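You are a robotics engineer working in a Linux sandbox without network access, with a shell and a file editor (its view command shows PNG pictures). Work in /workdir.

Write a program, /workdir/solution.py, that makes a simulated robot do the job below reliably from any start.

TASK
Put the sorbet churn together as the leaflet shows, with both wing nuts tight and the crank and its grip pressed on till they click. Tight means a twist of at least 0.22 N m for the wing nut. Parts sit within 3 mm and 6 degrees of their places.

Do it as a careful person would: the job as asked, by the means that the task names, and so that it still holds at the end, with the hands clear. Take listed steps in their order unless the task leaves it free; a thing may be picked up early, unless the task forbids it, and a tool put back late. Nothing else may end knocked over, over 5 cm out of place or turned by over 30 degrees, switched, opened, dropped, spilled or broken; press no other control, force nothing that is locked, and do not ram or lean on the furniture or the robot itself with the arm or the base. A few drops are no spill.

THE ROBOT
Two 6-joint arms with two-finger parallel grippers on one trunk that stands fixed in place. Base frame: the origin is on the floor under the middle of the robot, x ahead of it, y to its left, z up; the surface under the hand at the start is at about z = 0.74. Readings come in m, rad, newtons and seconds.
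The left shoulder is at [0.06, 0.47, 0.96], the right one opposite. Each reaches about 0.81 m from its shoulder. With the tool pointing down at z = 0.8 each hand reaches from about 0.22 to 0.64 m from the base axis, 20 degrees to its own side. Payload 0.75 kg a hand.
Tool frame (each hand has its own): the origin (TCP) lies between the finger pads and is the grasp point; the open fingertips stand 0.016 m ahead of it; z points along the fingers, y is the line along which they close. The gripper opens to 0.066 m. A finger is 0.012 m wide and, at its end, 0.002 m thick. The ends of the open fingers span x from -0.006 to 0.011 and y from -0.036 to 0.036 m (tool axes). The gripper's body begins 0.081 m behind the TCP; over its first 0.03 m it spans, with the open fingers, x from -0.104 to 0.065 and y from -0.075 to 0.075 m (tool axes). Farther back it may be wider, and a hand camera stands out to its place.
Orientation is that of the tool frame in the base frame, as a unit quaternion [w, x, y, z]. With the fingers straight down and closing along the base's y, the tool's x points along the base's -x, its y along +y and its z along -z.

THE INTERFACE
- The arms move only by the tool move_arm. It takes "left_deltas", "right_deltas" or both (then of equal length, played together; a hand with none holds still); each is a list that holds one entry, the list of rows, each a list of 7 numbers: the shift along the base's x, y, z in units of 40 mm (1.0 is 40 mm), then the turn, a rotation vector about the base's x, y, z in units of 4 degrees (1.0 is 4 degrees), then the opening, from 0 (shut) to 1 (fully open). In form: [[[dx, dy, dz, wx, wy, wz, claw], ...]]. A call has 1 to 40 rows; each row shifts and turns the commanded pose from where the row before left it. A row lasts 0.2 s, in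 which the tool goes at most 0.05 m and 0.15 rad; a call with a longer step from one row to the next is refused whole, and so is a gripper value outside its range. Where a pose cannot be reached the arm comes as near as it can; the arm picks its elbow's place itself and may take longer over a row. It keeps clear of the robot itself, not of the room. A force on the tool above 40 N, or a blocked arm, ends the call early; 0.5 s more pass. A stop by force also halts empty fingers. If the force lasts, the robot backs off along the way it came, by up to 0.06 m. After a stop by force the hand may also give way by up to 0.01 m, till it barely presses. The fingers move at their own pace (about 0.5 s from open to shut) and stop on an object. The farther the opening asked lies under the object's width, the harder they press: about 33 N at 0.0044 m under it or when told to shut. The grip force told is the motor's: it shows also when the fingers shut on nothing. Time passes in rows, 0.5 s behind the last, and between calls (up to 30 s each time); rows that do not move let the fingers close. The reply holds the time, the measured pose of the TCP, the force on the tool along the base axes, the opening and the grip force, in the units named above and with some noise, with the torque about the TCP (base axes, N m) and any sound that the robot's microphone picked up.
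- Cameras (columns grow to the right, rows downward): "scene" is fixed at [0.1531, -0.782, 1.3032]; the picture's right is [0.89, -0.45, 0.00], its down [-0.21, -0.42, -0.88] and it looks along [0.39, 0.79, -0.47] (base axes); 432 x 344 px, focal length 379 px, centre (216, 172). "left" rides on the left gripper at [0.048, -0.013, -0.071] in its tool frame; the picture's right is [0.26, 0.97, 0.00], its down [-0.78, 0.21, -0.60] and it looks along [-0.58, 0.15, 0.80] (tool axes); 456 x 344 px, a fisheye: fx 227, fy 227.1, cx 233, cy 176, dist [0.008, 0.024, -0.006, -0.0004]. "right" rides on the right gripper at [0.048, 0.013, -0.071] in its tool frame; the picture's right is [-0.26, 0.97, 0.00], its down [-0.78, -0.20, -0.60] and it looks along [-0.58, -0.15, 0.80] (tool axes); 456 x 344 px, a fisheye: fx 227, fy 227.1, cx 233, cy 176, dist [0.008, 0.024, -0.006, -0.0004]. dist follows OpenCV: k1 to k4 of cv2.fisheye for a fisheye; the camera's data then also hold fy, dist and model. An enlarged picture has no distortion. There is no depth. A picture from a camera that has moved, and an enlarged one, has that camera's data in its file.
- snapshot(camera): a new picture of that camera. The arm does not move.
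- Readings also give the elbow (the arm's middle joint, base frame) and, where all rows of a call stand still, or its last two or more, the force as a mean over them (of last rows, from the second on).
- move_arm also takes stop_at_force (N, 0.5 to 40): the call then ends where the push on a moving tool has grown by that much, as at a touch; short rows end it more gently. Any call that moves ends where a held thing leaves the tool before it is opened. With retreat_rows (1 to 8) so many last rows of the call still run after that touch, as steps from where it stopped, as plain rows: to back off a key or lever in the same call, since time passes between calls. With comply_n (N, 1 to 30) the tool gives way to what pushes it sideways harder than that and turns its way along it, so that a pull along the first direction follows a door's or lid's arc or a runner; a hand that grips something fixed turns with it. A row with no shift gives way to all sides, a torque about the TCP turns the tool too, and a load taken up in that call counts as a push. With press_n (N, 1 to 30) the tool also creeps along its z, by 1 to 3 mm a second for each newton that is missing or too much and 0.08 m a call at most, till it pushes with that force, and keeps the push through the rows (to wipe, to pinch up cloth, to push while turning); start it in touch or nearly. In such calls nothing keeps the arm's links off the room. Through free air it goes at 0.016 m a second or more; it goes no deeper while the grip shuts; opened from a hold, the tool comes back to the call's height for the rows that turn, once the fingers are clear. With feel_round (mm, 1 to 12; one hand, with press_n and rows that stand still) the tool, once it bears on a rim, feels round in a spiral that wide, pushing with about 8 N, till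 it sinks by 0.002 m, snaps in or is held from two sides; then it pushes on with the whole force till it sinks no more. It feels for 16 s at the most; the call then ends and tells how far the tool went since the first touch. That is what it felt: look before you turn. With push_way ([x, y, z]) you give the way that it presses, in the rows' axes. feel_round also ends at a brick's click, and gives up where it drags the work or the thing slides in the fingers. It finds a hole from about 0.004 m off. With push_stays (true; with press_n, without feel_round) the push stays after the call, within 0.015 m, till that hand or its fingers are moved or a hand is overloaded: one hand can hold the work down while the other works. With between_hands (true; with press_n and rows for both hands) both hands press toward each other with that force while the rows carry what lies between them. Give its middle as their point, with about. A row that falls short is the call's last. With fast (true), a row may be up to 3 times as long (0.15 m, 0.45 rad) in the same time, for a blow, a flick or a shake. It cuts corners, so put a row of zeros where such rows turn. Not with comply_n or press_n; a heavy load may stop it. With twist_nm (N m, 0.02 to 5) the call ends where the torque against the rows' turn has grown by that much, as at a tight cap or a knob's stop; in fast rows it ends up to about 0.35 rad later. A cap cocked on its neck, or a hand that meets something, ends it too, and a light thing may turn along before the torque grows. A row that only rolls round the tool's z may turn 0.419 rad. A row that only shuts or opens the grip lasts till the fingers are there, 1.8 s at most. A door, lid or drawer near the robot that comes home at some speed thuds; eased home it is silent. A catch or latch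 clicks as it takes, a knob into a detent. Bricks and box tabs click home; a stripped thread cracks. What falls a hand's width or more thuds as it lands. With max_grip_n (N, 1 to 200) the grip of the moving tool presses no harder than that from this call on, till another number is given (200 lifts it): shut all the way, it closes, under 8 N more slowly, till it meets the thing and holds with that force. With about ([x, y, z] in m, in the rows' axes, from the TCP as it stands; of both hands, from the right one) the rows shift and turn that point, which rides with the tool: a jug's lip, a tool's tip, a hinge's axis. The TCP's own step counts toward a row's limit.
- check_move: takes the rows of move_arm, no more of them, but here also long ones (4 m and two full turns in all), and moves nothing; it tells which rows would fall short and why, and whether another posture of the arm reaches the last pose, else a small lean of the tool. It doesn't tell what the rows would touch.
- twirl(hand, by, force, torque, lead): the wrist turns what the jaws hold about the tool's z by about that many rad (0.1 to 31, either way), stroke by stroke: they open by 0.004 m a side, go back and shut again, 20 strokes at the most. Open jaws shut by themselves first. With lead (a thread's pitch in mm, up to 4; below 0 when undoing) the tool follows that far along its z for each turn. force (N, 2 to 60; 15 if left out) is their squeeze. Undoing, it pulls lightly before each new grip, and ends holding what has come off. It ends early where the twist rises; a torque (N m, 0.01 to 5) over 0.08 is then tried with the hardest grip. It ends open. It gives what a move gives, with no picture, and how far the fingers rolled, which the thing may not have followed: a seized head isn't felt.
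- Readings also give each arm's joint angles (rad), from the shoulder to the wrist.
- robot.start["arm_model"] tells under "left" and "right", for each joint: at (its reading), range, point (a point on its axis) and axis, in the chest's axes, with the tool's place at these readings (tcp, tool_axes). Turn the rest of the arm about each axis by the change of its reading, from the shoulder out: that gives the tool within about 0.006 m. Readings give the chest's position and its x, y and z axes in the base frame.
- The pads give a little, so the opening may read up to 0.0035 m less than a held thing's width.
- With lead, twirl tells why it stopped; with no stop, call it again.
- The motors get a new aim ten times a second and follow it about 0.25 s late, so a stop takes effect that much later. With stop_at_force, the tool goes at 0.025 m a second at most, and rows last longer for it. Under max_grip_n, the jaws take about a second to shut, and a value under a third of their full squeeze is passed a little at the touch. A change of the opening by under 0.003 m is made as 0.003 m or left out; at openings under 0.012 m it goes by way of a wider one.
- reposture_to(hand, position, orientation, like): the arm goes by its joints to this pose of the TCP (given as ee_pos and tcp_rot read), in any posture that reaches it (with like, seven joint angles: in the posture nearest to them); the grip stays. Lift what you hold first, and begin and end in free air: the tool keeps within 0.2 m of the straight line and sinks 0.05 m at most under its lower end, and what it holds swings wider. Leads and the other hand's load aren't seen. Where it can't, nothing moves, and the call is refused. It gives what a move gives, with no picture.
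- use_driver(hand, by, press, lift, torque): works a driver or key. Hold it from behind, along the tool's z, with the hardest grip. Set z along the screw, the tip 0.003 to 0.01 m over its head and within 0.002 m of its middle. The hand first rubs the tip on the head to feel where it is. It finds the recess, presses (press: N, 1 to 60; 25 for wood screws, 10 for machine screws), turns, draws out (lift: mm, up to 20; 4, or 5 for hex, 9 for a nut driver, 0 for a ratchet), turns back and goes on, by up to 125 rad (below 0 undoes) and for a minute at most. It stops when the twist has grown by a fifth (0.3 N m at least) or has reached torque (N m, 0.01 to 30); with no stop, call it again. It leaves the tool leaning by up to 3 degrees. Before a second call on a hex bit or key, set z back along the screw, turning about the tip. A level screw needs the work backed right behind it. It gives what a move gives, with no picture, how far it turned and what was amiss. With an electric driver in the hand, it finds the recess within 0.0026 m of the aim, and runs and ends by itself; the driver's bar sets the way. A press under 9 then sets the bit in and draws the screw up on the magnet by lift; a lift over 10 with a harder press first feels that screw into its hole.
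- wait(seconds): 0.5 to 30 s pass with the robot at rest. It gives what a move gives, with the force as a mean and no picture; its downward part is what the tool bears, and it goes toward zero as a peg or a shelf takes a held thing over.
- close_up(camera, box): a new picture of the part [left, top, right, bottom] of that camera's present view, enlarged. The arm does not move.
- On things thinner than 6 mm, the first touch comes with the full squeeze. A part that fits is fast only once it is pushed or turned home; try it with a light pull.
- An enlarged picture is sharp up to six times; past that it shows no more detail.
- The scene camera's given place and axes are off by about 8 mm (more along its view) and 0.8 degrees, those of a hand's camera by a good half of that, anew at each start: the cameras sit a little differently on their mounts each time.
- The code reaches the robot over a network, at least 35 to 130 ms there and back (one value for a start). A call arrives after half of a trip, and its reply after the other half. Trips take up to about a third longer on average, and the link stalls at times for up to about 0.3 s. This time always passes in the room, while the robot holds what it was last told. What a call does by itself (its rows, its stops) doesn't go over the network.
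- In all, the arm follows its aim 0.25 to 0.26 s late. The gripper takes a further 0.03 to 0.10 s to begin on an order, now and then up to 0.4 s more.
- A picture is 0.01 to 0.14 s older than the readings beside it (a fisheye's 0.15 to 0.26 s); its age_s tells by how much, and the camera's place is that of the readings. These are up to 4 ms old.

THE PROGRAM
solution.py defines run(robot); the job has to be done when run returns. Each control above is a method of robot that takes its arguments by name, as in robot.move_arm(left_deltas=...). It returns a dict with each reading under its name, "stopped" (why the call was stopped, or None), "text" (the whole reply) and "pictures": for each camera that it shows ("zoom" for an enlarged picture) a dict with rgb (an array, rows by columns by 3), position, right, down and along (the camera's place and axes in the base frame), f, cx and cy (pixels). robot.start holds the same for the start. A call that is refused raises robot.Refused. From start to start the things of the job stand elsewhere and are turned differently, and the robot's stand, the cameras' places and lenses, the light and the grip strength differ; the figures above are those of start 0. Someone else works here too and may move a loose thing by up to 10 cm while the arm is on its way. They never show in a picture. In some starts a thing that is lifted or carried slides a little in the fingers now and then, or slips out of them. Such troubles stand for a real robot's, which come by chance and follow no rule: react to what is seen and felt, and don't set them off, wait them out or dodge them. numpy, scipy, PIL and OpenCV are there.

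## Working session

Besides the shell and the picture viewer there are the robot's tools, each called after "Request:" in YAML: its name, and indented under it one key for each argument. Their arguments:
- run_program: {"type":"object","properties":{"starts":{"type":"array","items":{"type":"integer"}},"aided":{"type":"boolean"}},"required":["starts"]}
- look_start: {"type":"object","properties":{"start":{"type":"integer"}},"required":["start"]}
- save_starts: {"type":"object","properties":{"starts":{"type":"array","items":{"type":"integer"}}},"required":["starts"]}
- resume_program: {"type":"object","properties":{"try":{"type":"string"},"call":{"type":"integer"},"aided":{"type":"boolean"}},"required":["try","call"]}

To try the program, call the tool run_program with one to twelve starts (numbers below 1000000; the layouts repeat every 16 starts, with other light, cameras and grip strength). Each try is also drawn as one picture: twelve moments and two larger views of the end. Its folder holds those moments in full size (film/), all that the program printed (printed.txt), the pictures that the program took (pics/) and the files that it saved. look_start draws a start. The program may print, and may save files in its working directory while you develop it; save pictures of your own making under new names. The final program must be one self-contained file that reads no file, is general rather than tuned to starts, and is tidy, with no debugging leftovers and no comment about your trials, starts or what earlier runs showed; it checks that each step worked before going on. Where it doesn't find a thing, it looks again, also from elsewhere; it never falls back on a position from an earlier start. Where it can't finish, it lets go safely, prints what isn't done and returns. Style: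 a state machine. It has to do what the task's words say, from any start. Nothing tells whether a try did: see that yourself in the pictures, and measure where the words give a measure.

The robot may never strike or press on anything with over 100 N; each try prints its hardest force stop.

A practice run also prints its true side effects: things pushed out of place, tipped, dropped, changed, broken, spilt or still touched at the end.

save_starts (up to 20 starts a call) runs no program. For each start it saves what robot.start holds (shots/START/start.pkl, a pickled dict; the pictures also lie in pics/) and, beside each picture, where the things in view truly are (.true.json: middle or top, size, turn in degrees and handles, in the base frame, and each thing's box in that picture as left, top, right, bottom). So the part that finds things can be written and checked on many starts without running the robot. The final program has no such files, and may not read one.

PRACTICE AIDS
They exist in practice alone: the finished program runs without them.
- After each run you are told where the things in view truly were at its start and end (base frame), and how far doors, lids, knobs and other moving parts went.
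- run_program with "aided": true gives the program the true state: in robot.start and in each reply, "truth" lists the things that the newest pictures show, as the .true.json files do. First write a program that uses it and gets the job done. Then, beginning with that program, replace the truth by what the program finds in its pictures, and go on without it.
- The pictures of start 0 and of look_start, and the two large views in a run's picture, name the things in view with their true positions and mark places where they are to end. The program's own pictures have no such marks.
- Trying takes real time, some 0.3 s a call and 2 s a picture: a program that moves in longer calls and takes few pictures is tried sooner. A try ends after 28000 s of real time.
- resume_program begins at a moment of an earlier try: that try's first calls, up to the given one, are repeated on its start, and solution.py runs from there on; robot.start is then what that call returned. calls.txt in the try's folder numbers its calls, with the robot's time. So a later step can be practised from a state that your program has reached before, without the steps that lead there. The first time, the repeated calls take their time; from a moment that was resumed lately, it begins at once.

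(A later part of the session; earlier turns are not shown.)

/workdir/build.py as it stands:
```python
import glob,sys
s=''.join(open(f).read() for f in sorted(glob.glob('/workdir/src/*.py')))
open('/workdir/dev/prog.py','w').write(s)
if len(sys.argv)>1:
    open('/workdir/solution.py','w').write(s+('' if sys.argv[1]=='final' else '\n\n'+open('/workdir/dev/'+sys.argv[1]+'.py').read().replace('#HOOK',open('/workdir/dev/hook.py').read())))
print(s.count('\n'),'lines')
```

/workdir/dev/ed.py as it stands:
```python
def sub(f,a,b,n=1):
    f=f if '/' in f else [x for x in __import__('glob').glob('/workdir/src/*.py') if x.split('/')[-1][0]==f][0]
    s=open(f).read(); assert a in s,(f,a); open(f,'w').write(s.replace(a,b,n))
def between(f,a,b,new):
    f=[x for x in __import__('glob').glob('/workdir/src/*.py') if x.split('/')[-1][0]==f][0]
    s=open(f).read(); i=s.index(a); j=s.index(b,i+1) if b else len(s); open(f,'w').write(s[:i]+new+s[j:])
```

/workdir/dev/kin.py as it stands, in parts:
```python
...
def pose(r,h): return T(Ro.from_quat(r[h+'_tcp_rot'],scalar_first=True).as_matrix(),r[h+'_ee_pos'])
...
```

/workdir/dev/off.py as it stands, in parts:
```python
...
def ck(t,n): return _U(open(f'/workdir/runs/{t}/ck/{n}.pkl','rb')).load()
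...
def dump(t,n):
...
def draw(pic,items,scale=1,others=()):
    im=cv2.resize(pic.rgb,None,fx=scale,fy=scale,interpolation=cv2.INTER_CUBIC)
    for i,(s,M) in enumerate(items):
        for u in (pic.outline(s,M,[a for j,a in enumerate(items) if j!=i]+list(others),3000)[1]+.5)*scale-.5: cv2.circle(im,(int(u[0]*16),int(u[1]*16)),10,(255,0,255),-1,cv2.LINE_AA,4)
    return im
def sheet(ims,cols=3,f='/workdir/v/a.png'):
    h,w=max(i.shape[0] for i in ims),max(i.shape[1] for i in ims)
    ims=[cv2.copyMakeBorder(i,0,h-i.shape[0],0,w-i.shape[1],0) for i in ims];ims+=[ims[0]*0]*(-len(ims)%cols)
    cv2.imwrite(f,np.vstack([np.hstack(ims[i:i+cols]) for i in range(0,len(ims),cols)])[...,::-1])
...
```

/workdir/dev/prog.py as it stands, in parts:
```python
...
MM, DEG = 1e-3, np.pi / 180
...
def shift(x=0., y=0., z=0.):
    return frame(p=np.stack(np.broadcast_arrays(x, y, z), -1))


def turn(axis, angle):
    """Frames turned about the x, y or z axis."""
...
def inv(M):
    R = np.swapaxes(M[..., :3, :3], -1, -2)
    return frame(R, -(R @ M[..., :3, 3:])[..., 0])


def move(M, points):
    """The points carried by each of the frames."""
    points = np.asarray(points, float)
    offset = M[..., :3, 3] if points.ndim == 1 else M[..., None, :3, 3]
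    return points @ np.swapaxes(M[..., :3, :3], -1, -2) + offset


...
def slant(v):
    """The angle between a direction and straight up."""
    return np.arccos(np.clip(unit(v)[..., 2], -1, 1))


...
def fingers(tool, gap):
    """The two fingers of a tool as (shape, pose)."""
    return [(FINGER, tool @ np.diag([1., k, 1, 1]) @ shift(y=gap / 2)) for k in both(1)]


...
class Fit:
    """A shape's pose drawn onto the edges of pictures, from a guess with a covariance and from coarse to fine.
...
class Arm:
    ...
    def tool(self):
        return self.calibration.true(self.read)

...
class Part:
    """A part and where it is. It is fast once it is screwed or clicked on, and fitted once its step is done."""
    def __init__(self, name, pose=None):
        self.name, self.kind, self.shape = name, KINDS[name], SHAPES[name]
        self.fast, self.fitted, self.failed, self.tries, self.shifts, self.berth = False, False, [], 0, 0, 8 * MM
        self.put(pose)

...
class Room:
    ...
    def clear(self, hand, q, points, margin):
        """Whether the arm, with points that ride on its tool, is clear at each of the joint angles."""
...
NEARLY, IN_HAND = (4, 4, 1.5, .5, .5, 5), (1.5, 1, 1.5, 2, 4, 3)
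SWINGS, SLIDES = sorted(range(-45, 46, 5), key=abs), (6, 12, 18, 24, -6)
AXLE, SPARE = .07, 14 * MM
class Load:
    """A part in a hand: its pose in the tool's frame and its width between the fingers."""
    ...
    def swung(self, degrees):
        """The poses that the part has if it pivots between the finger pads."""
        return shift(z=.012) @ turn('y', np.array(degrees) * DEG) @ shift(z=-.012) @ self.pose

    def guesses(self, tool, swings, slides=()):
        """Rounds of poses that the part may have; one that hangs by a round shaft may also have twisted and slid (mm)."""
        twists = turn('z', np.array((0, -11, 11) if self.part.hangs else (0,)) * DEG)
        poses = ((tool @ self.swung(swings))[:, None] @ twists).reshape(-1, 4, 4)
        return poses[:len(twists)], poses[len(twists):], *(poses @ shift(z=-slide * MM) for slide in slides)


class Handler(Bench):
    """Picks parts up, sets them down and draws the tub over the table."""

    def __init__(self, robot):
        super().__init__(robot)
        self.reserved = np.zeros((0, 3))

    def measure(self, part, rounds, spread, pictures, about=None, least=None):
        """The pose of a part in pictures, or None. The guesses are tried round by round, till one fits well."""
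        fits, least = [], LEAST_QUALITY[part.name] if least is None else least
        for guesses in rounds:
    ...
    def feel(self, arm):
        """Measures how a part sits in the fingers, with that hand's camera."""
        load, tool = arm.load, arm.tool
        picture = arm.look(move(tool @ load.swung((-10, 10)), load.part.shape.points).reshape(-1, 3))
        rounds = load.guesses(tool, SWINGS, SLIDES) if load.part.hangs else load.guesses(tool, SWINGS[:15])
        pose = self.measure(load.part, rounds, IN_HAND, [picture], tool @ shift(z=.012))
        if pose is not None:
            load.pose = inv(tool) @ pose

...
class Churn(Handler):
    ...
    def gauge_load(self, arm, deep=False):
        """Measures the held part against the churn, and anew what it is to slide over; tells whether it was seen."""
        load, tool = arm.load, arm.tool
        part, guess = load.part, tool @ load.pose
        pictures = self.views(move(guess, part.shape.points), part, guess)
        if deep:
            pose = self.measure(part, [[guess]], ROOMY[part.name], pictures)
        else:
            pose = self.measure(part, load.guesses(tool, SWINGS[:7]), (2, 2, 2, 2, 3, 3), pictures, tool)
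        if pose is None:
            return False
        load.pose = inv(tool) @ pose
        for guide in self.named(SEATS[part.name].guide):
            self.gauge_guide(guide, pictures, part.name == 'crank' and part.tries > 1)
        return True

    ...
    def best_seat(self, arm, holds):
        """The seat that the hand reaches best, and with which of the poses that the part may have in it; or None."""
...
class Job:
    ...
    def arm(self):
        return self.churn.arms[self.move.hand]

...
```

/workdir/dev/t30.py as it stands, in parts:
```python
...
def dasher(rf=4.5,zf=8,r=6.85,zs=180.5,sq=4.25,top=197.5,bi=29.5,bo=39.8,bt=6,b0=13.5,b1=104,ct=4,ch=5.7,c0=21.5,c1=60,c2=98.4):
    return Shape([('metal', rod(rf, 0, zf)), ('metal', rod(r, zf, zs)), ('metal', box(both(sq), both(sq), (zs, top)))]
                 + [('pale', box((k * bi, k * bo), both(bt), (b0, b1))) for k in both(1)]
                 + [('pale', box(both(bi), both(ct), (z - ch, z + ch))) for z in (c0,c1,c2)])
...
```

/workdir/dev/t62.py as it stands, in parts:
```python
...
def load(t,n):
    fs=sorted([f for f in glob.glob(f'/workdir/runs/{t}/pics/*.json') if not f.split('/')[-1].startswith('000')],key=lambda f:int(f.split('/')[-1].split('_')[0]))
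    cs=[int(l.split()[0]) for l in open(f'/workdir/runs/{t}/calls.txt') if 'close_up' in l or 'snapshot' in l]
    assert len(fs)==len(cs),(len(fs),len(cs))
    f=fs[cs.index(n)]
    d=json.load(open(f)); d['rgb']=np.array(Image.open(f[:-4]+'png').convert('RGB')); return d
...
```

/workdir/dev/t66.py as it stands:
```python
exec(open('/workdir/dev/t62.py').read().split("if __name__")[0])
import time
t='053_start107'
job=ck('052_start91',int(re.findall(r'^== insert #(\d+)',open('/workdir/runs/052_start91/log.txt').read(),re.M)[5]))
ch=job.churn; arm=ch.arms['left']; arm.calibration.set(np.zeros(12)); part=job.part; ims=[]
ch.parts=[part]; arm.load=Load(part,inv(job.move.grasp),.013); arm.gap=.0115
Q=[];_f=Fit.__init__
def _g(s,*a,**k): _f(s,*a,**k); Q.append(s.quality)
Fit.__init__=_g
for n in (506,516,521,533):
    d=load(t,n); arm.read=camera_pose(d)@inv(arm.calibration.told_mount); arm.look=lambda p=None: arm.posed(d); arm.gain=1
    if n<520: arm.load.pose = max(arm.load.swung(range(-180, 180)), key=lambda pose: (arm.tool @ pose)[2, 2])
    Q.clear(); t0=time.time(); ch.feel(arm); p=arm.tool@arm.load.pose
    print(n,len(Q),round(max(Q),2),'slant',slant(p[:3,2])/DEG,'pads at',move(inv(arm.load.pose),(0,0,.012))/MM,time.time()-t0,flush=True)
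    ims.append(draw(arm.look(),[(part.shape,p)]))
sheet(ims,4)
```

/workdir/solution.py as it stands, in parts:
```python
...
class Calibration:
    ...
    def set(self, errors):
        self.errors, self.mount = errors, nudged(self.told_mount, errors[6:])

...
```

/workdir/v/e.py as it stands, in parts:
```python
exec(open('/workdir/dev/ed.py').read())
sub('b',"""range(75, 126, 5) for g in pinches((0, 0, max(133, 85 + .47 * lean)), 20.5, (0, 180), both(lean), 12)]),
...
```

View /workdir/v/a.png

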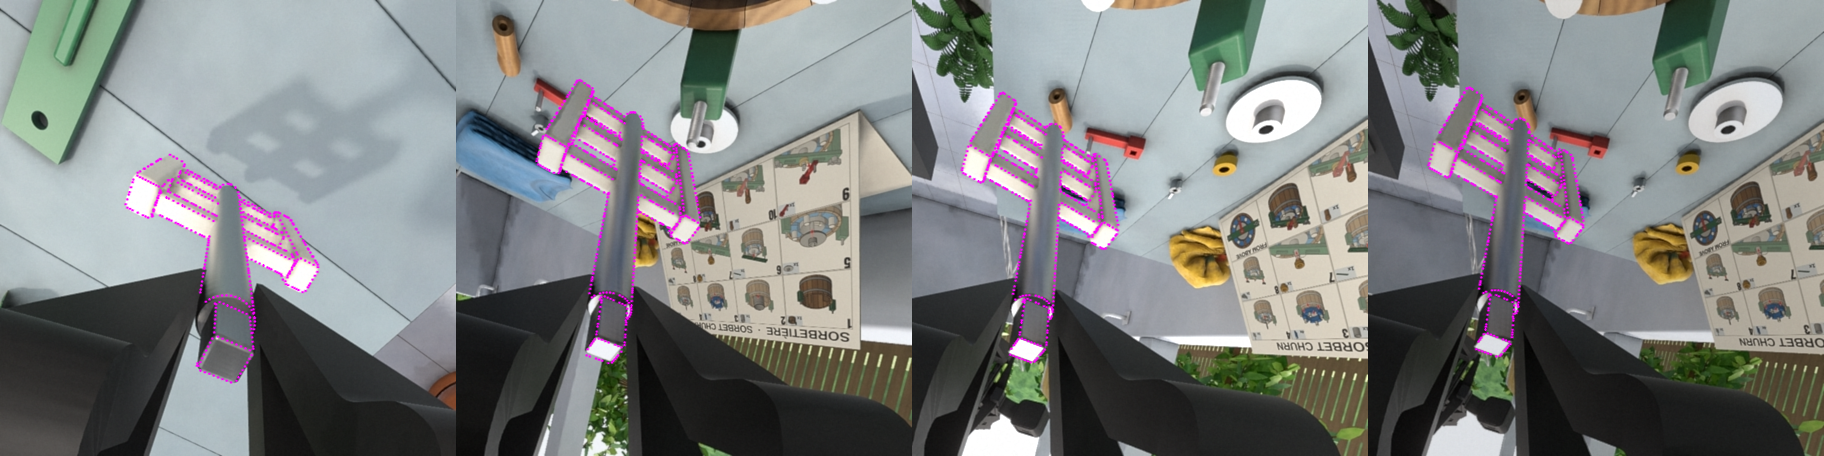

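```bash
cd /workdir && python3 - <<'E'
exec(open('/workdir/dev/ed.py').read())
sub('e',"False, False, [], 0, 0, 8 * MM","False, False, [], 0, 0, 16 * MM")
E
python3 build.py; cat > dev/t67.py <<'E'
exec(open('/workdir/dev/off.py').read())
import re,glob
job=ck('052_start91',int(re.findall(r'^== insert #(\d+)',open('/workdir/runs/052_start91/log.txt').read(),re.M)[5]))
ch=job.churn; arm=ch.arms['left']; part=job.part
for slide in (0,15):
    arm.load=Load(part,inv(job.move.grasp)@shift(z=-slide*MM),.013)
    print(slide,[a for a in range(40,160,5) if ch.best_seat(arm,arm.load.swung([a]))])
# history of dangles: slide and slant after each feel
for f in sorted(glob.glob('/workdir/runs/05[12]_*/log.txt')):
    s=open(f).read(); t=f.split('/')[-2]
    out=[]
    for m in re.finditer(r"#(\d+) t\d+ move (\w) \{'max_grip_n': 200\}.*?gap([\d.]+).*\n.*\n((?:  fit\d+ #\d+ dasher.*\n)+)",s):
        fits=[(float(q),int(k)) for k,q in re.findall(r'fit(\d+) #\d+ dasher q([\d.]+)',m[4])]
        q,k=max(fits); name,guess,cov,pose,pics,_=dump(t,k)
        fing=[p for _,p in pics[0].fingers[:2]]; tool=fing[0].copy(); tool[:3,3]=(fing[0][:3,3]+fing[1][:3,3])/2
        out.append(f"{m[2]} q{q} n{len(fits)} slant{slant(pose[:3,2])/DEG:.0f} lean{np.degrees(np.arccos(-tool[:3,2]@pose[:3,2])):.0f} pads{move(inv(pose)@tool,(0,0,.012))[2]/MM:.0f} gap{m[3]}")
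    print(t,' | '.join(out))
E
timeout 200 python3 dev/t67.py
```

```text
2502 lines
0 [40, 45, 50, 55, 125, 130, 135, 140, 145, 150, 155]
15 [40, 45, 50, 130, 135, 140, 145, 150, 155]
051_start76 l q0.5 n45 slant13 lean13 pads170 gap12.8 | l q0.49 n3 slant9 lean54 pads172 gap12.8
051_start77 l q0.36 n44 slant28 lean27 pads168 gap13.0 | l q0.51 n44 slant20 lean54 pads175 gap13.0
051_start78 l q0.46 n45 slant11 lean11 pads172 gap13.1 | l q0.39 n45 slant20 lean45 pads176 gap13.1
051_start79 l q0.4 n44 slant5 lean5 pads170 gap13.0 | l q0.41 n44 slant10 lean46 pads173 gap13.0
051_start80 l q0.51 n45 slant10 lean8 pads169 gap13.0 | l q0.57 n45 slant26 lean49 pads170 gap13.0
051_start81 l q0.45 n44 slant10 lean9 pads171 gap13.0 | l q0.53 n44 slant12 lean56 pads172 gap13.0
051_start82 l q0.4 n44 slant10 lean9 pads171 gap12.9 | l q0.52 n44 slant12 lean44 pads172 gap12.9
051_start83 l q0.47 n44 slant6 lean4 pads172 gap12.9 | l q0.37 n44 slant19 lean37 pads173 gap12.9
051_start84 l q0.48 n45 slant11 lean11 pads171 gap13.0 | l q0.54 n45 slant2 lean67 pads179 gap13.0
051_start85 l q0.49 n45 slant12 lean12 pads173 gap13.0 | l q0.54 n45 slant12 lean59 pads173 gap13.0
051_start86 l q0.35 n44 slant27 lean26 pads168 gap12.9 | l q0.27 n44 slant19 lean94 pads169 gap12.9
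051_start87 l q0.51 n45 slant23 lean22 pads169 gap13.0 | l q0.42 n45 slant21 lean50 pads174 gap13.0
052_start88 l q0.45 n44 slant32 lean32 pads169 gap13.0 | l q0.47 n44 slant25 lean52 pads173 gap13.0
052_start89 l q0.41 n44 slant17 lean16 pads170 gap13.0 | l q0.51 n44 slant18 lean41 pads171 gap13.0
052_start90 l q0.44 n44 slant10 lean10 pads172 gap13.0 | l q0.49 n44 slant12 lean47 pads175 gap13.0
052_start91 l q0.48 n44 slant13 lean13 pads171 gap12.9 | l q0.49 n44 slant22 lean38 pads173 gap12.9
052_start92 l q0.38 n45 slant8 lean8 pads173 gap13.0 | l q0.45 n45 slant9 lean51 pads177 gap13.0
052_start93 l q0.5 n44 slant30 lean29 pads170 gap13.0 | l q0.59 n2 slant16 lean59 pads176 gap13.0
052_start94 l q0.49 n45 slant31 lean31 pads170 gap13.1 | l q0.5 n45 slant23 lean56 pads177 gap13.1
052_start95 l q0.43 n44 slant9 lean12 pads170 gap12.9 | l q0.5 n44 slant27 lean34 pads173 gap12.9 | l q0.52 n44 slant15 lean64 pads175 gap12.9
052_start96 l q0.38 n45 slant14 lean14 pads170 gap12.9 | l q0.53 n45 slant18 lean59 pads171 gap12.9
052_start97 l q0.48 n44 slant13 lean13 pads171 gap13.0 | l q0.5 n44 slant18 lean51 pads172 gap13.0
052_start98 l q0.46 n44 slant6 lean5 pads171 gap13.0 | l q0.47 n44 slant14 lean41 pads176 gap13.0
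052_start99 l q0.37 n44 slant33 lean33 pads169 gap13.0 | l q0.36 n44 slant17 lean98 pads174 gap13.0 | l q0.37 n44 slant22 lean95 pads172 gap13.0 | l q0.37 n44 slant16 lean83 pads175 gap13.0
```

```bash
cd /workdir && cat > dev/t68.py <<'E'
exec(open('/workdir/dev/off.py').read())
import re,glob,time
part=Part('dasher'); ims=[]
H=Handler.__new__(Handler); H.others=lambda *a: []
Q=[];_f=Fit.__init__
def _g(s,*a,**k): _f(s,*a,**k); Q.append(s.quality)
Fit.__init__=_g
for t in sys.argv[2:]:
    s=open(f'/workdir/runs/{t}/log.txt').read()
    for m in re.finditer(r"#(\d+) t\d+ move (\w) \{'max_grip_n': 200\}.*?gap([\d.]+).*\n.*\n((?:  fit\d+ #\d+ dasher.*\n)+)",s):
        fits=[(float(q),int(k)) for k,q in re.findall(r'fit(\d+) #\d+ dasher q([\d.]+)',m[4])]
        name,guess,cov,pose,pics,_=dump(t,fits[0][1]); old=dump(t,max(fits)[1])[3]
        fing=[p for _,p in pics[0].fingers[:2]]; tool=fing[0].copy(); tool[:3,3]=(fing[0][:3,3]+fing[1][:3,3])/2
        if tool[:3,1]@guess[:3,0]*0 : pass
        load=Load(part,inv(tool)@guess,.013); Q.clear()
        new=H.measure(part,load.guesses(tool,SWINGS,SLIDES),IN_HAND,pics,tool@shift(z=.012))
        for n,pose,q in(('old',old,max(fits)[0]),('new',new,max(Q))):
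            if pose is not None: print(t,m[1],n,f"q{q:.2f} n{len(Q)} slant{slant(pose[:3,2])/DEG:.0f} lean{np.degrees(np.arccos(-tool[:3,2]@pose[:3,2])):.0f} pads{move(inv(pose)@tool,(0,0,.012))/MM}",'tool lean',round(slant(-tool[:3,2])/DEG),flush=True)
            else: print(t,m[1],n,'none',max(Q))
        ims.append(draw(pics[0],[(part.shape,old if new is None else new)]))
sheet(ims,4,f'/workdir/v/b{sys.argv[1]}.png')
E
(python3 dev/t68.py 1 052_start99 > /tmp/o1 2>&1 & python3 dev/t68.py 2 051_start86 051_start83 > /tmp/o2 2>&1; wait); cat /tmp/o1 /tmp/o2; python3 -c "
import cv2,numpy as np;cv2.imwrite('/workdir/v/a.png',np.vstack([cv2.imread(f'/workdir/v/b{k}.png') for k in (1,2)]))"
```

```text
052_start99 535 old q0.37 n342 slant33 lean33 pads[  0.2   0.6 169. ] tool lean 0
052_start99 535 new q0.41 n342 slant4 lean4 pads[ -1.   -1.5 175.9] tool lean 0
052_start99 545 old q0.36 n171 slant17 lean98 pads[  1.3   4.  173.9] tool lean 82
052_start99 545 new q0.43 n171 slant2 lean83 pads[  0.3  -0.9 178.8] tool lean 82
052_start99 554 old q0.37 n114 slant22 lean95 pads[  0.2   7.5 172. ] tool lean 73
052_start99 554 new q0.44 n114 slant9 lean82 pads[ -0.1   0.2 178.1] tool lean 73
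052_start99 563 old q0.37 n228 slant16 lean83 pads[ -0.9   5.7 174.7] tool lean 67
052_start99 563 new q0.45 n228 slant21 lean89 pads[ -0.7   5.1 190.1] tool lean 67
051_start86 549 old q0.35 n342 slant27 lean26 pads[  0.7   2.  168.4] tool lean 1
051_start86 549 new q0.35 n342 slant7 lean6 pads[  0.1   0.4 171.4] tool lean 1
051_start86 559 old q0.27 n342 slant19 lean94 pads[  0.7   4.8 168.7] tool lean 75
051_start86 559 new q0.40 n342 slant12 lean64 pads[ -0.    1.3 172.5] tool lean 75
051_start83 492 old q0.47 n57 slant6 lean4 pads[ -0.4   0.1 172.2] tool lean 1
051_start83 492 new q0.45 n57 slant6 lean4 pads[ -0.4   0.2 172.3] tool lean 1
051_start83 502 old q0.37 n342 slant19 lean37 pads[ -0.2   0.7 173. ] tool lean 56
051_start83 502 new q0.36 n342 slant19 lean37 pads[ -0.2   0.2 172.8] tool lean 56
```

View /workdir/v/a.png

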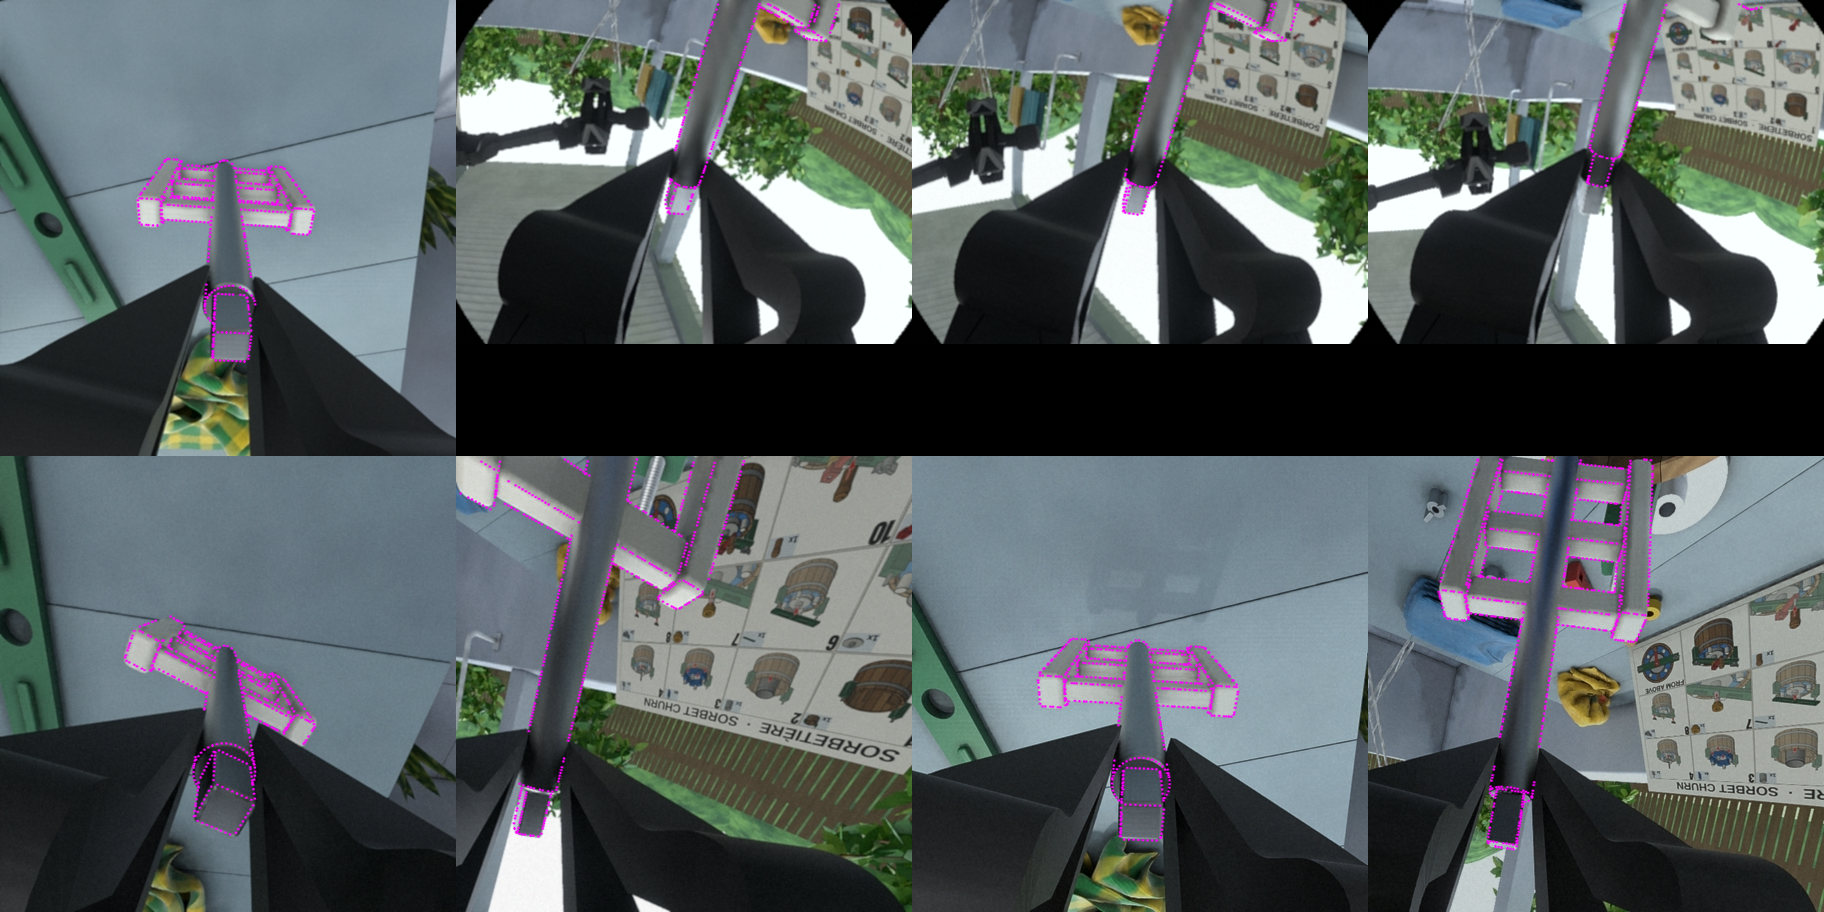

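```bash
cd /workdir && cat > /tmp/e3.py <<'E'
exec(open('/workdir/dev/ed.py').read())
between('g','    def guesses(self, tool, swings, slides=()):','\n\nclass Handler','''    def guesses(self, tool, widest):
        """Rounds of poses that the part may have, swung by up to `widest` degrees.

        One that hangs by a round shaft may also have twisted and slid.
        """
        twists, slides = (TWISTS, SLIDES) if self.part.hangs else ((0,), ())
        swung = tool @ self.swung(sorted(range(-widest, widest + 1, 5), key=abs))
        poses = (swung[:, None] @ turn('z', np.array(twists) * DEG)).reshape(-1, 4, 4)
        return poses[:len(twists)], poses[len(twists):], *(poses @ shift(z=-slide) for slide in slides)
''')
sub('g',"load.guesses(tool, SWINGS, SLIDES) if load.part.hangs else load.guesses(tool, SWINGS[:15])","load.guesses(tool, 45 if load.part.hangs else 35)")
sub('g',"SWINGS, SLIDES = sorted(range(-45, 46, 5), key=abs), (6, 12, 18, 24, -6)","TWISTS, SLIDES = (0, -11, 11), np.array((6, 12, 18, -6, -12)) * MM")
sub('h',"load.guesses(tool, SWINGS[:7])","load.guesses(tool, 15)")
E
python3 /tmp/e3.py; python3 build.py; grep -n SWINGS src/*.py
(timeout 200 python3 dev/t66.py > /tmp/o1 2>&1; python3 dev/t62.py 052_start96 868,869 >> /tmp/o1 2>&1 & timeout 250 python3 dev/t63.py 051_start84:760 051_start86:566 052_start93:609 052_start99:570 052_start99:574 > /tmp/o2 2>&1; wait); cat /tmp/o1 /tmp/o2
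```

```text
2506 lines
506 114 0.46 slant 5.868594838000127 pads at [  3.9  -5.  176.2] 4.627416610717773
516 57 0.5 slant 39.32707950313028 pads at [  4.   -4.3 183.5] 2.8438167572021484
521 3 0.55 slant 38.30657541953916 pads at [  3.7  -3.5 184.7] 0.16217613220214844
533 3 0.48 slant 37.79285997668313 pads at [  3.7  -3.4 184.8] 0.15626859664916992
052_start96 old (868, 869) right True pos [ 490.2 -190.   945.4] up [4.3 1.6] seat [-1.5  0.5 21.6]
052_start96 new (868, 869) right True pos [ 491.2 -192.7  943.8] up [4.5 0.9] seat [-0.5 -2.2 20. ]
051_start84 760 old True [0.38, 0.38, 0.38, 0.38] pos [373.2 -95.7 900.3] up [0.3 0.1] in hand [173.5  -0.   72. ]
051_start84 760 new True [0.41, 0.4, 0.37, 0.41] pos [ 372.6 -100.2  903.2] up [ 0.1 -0. ] in hand [169.2  -0.7  75.2]
051_start86 566 old True [0.27, 0.32, 0.21, 0.45] pos [ 363.6 -122.1  910.9] up [4.8 9.6] in hand [153.6   0.4  88.2]
051_start86 566 new True [0.23, 0.28, 0.22, 0.28] pos [ 363.4 -126.4  908.9] up [ 4.7 11.4] in hand [154.3   1.1  92.8]
052_start93 609 old True [0.44, 0.44, 0.44] pos [373.7 -62.4 896.9] up [-0.2  0. ] in hand [157.3  -0.1 101.9]
052_start93 609 new True [0.35, 0.35, 0.38, 0.4] pos [373.3 -66.6 899.7] up [-0.5 -0.2] in hand [152.7  -0.6 104. ]
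052_start99 570 old True [0.34, 0.46, 0.31] pos [373.  -94.8 905.1] up [-0.6  1.3] in hand [173.8  -1.9  39.8]
052_start99 570 new True [0.33, 0.49, 0.32] pos [372.9 -95.6 905.2] up [-0.5  1.9] in hand [173.6  -1.7  40.6]
052_start99 574 old True [0.42, 0.44, 0.42] pos [375.5 -94.4 903.2] up [-1.2  0.4] in hand [176.2  -1.2  39.7]
052_start99 574 new True [0.41, 0.41, 0.4, 0.41] pos [375.  -95.8 903.7] up [-1.   1.3] in hand [175.4  -1.7  41. ]
```

```bash
cd /workdir && python3 build.py final && diff -r src_053 src; python3 - <<'E'
import ast,builtins
s=open('/workdir/solution.py').read();t=ast.parse(s)
defined=set(dir(builtins))
for n in ast.walk(t):
    if isinstance(n,(ast.FunctionDef,ast.ClassDef)): defined.add(n.name)
    elif isinstance(n,ast.Name) and isinstance(n.ctx,ast.Store): defined.add(n.id)
    elif isinstance(n,ast.arg): defined.add(n.arg)
    elif isinstance(n,ast.alias): defined.add(n.asname or n.name)
    elif isinstance(n,ast.ExceptHandler) and n.name: defined.add(n.name)
print({n.id for n in ast.walk(t) if isinstance(n,ast.Name)}-defined, max(map(len,s.split('\n'))))
E
cp -r src src_054
```

```text
2506 lines
diff -r src_053/e_plan.py src/e_plan.py
43c43
<         self.fast, self.fitted, self.failed, self.tries, self.shifts = False, False, [], 0, 0
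---
>         self.fast, self.fitted, self.failed, self.tries, self.shifts, self.berth = False, False, [], 0, 0, 16 * MM
diff -r src_053/f_bench.py src/f_bench.py
207a208,217
>     def look_over(self, part):
>         """Takes the unknown things between the robot and a part to be low, as the part shows over them.
> 
>         Each time, they are taken to end a little farther from it.
>         """
>         way, part.berth = Room.PLACES - part.middle[:2], part.berth + 8 * MM
>         near = (norm(way) < .25) & (way[..., 0] < .03) | (norm(way) < part.berth)
>         low = TABLE - 2 * MM + np.clip(3 * (norm(way) - part.berth), 0, .05)
>         self.ground = self.with_robot(np.where(near, np.minimum(self.ground, low), self.ground))
> 
diff -r src_053/g_hands.py src/g_hands.py
6c6
< SWINGS = sorted(range(-35, 36, 5), key=abs)
---
> TWISTS, SLIDES = (0, -11, 11), np.array((6, 12, 18, -6, -12)) * MM
23,27c23,31
<     def guesses(self, tool, swings):
<         """Two rounds of poses that the part may have; one that hangs by a round shaft may also have twisted."""
<         twists = turn('z', np.array((0, -11, 11) if self.part.hangs else (0,)) * DEG)
<         poses = (tool @ self.swung(swings))[:, None] @ twists
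<         return poses[0], poses[1:].reshape(-1, 4, 4)
---
>     def guesses(self, tool, widest):
>         """Rounds of poses that the part may have, swung by up to `widest` degrees.
> 
>         One that hangs by a round shaft may also have twisted and slid.
>         """
>         twists, slides = (TWISTS, SLIDES) if self.part.hangs else ((0,), ())
>         swung = tool @ self.swung(sorted(range(-widest, widest + 1, 5), key=abs))
>         poses = (swung[:, None] @ turn('z', np.array(twists) * DEG)).reshape(-1, 4, 4)
>         return poses[:len(twists)], poses[len(twists):], *(poses @ shift(z=-slide) for slide in slides)
99c103,104
<         pose = self.measure(load.part, load.guesses(tool, SWINGS), IN_HAND, [picture], tool @ shift(z=.012))
---
>         rounds = load.guesses(tool, 45 if load.part.hangs else 35)
>         pose = self.measure(load.part, rounds, IN_HAND, [picture], tool @ shift(z=.012))
diff -r src_053/h_churn.py src/h_churn.py
161c161
<             pose = self.measure(part, load.guesses(tool, SWINGS[:7]), (2, 2, 2, 2, 3, 3), pictures, tool)
---
>             pose = self.measure(part, load.guesses(tool, 15), (2, 2, 2, 2, 3, 3), pictures, tool)
diff -r src_053/i_job.py src/i_job.py
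66a67,68
>             if self.mishaps[self.part]:
>                 self.churn.look_over(self.part)
set() 129
```

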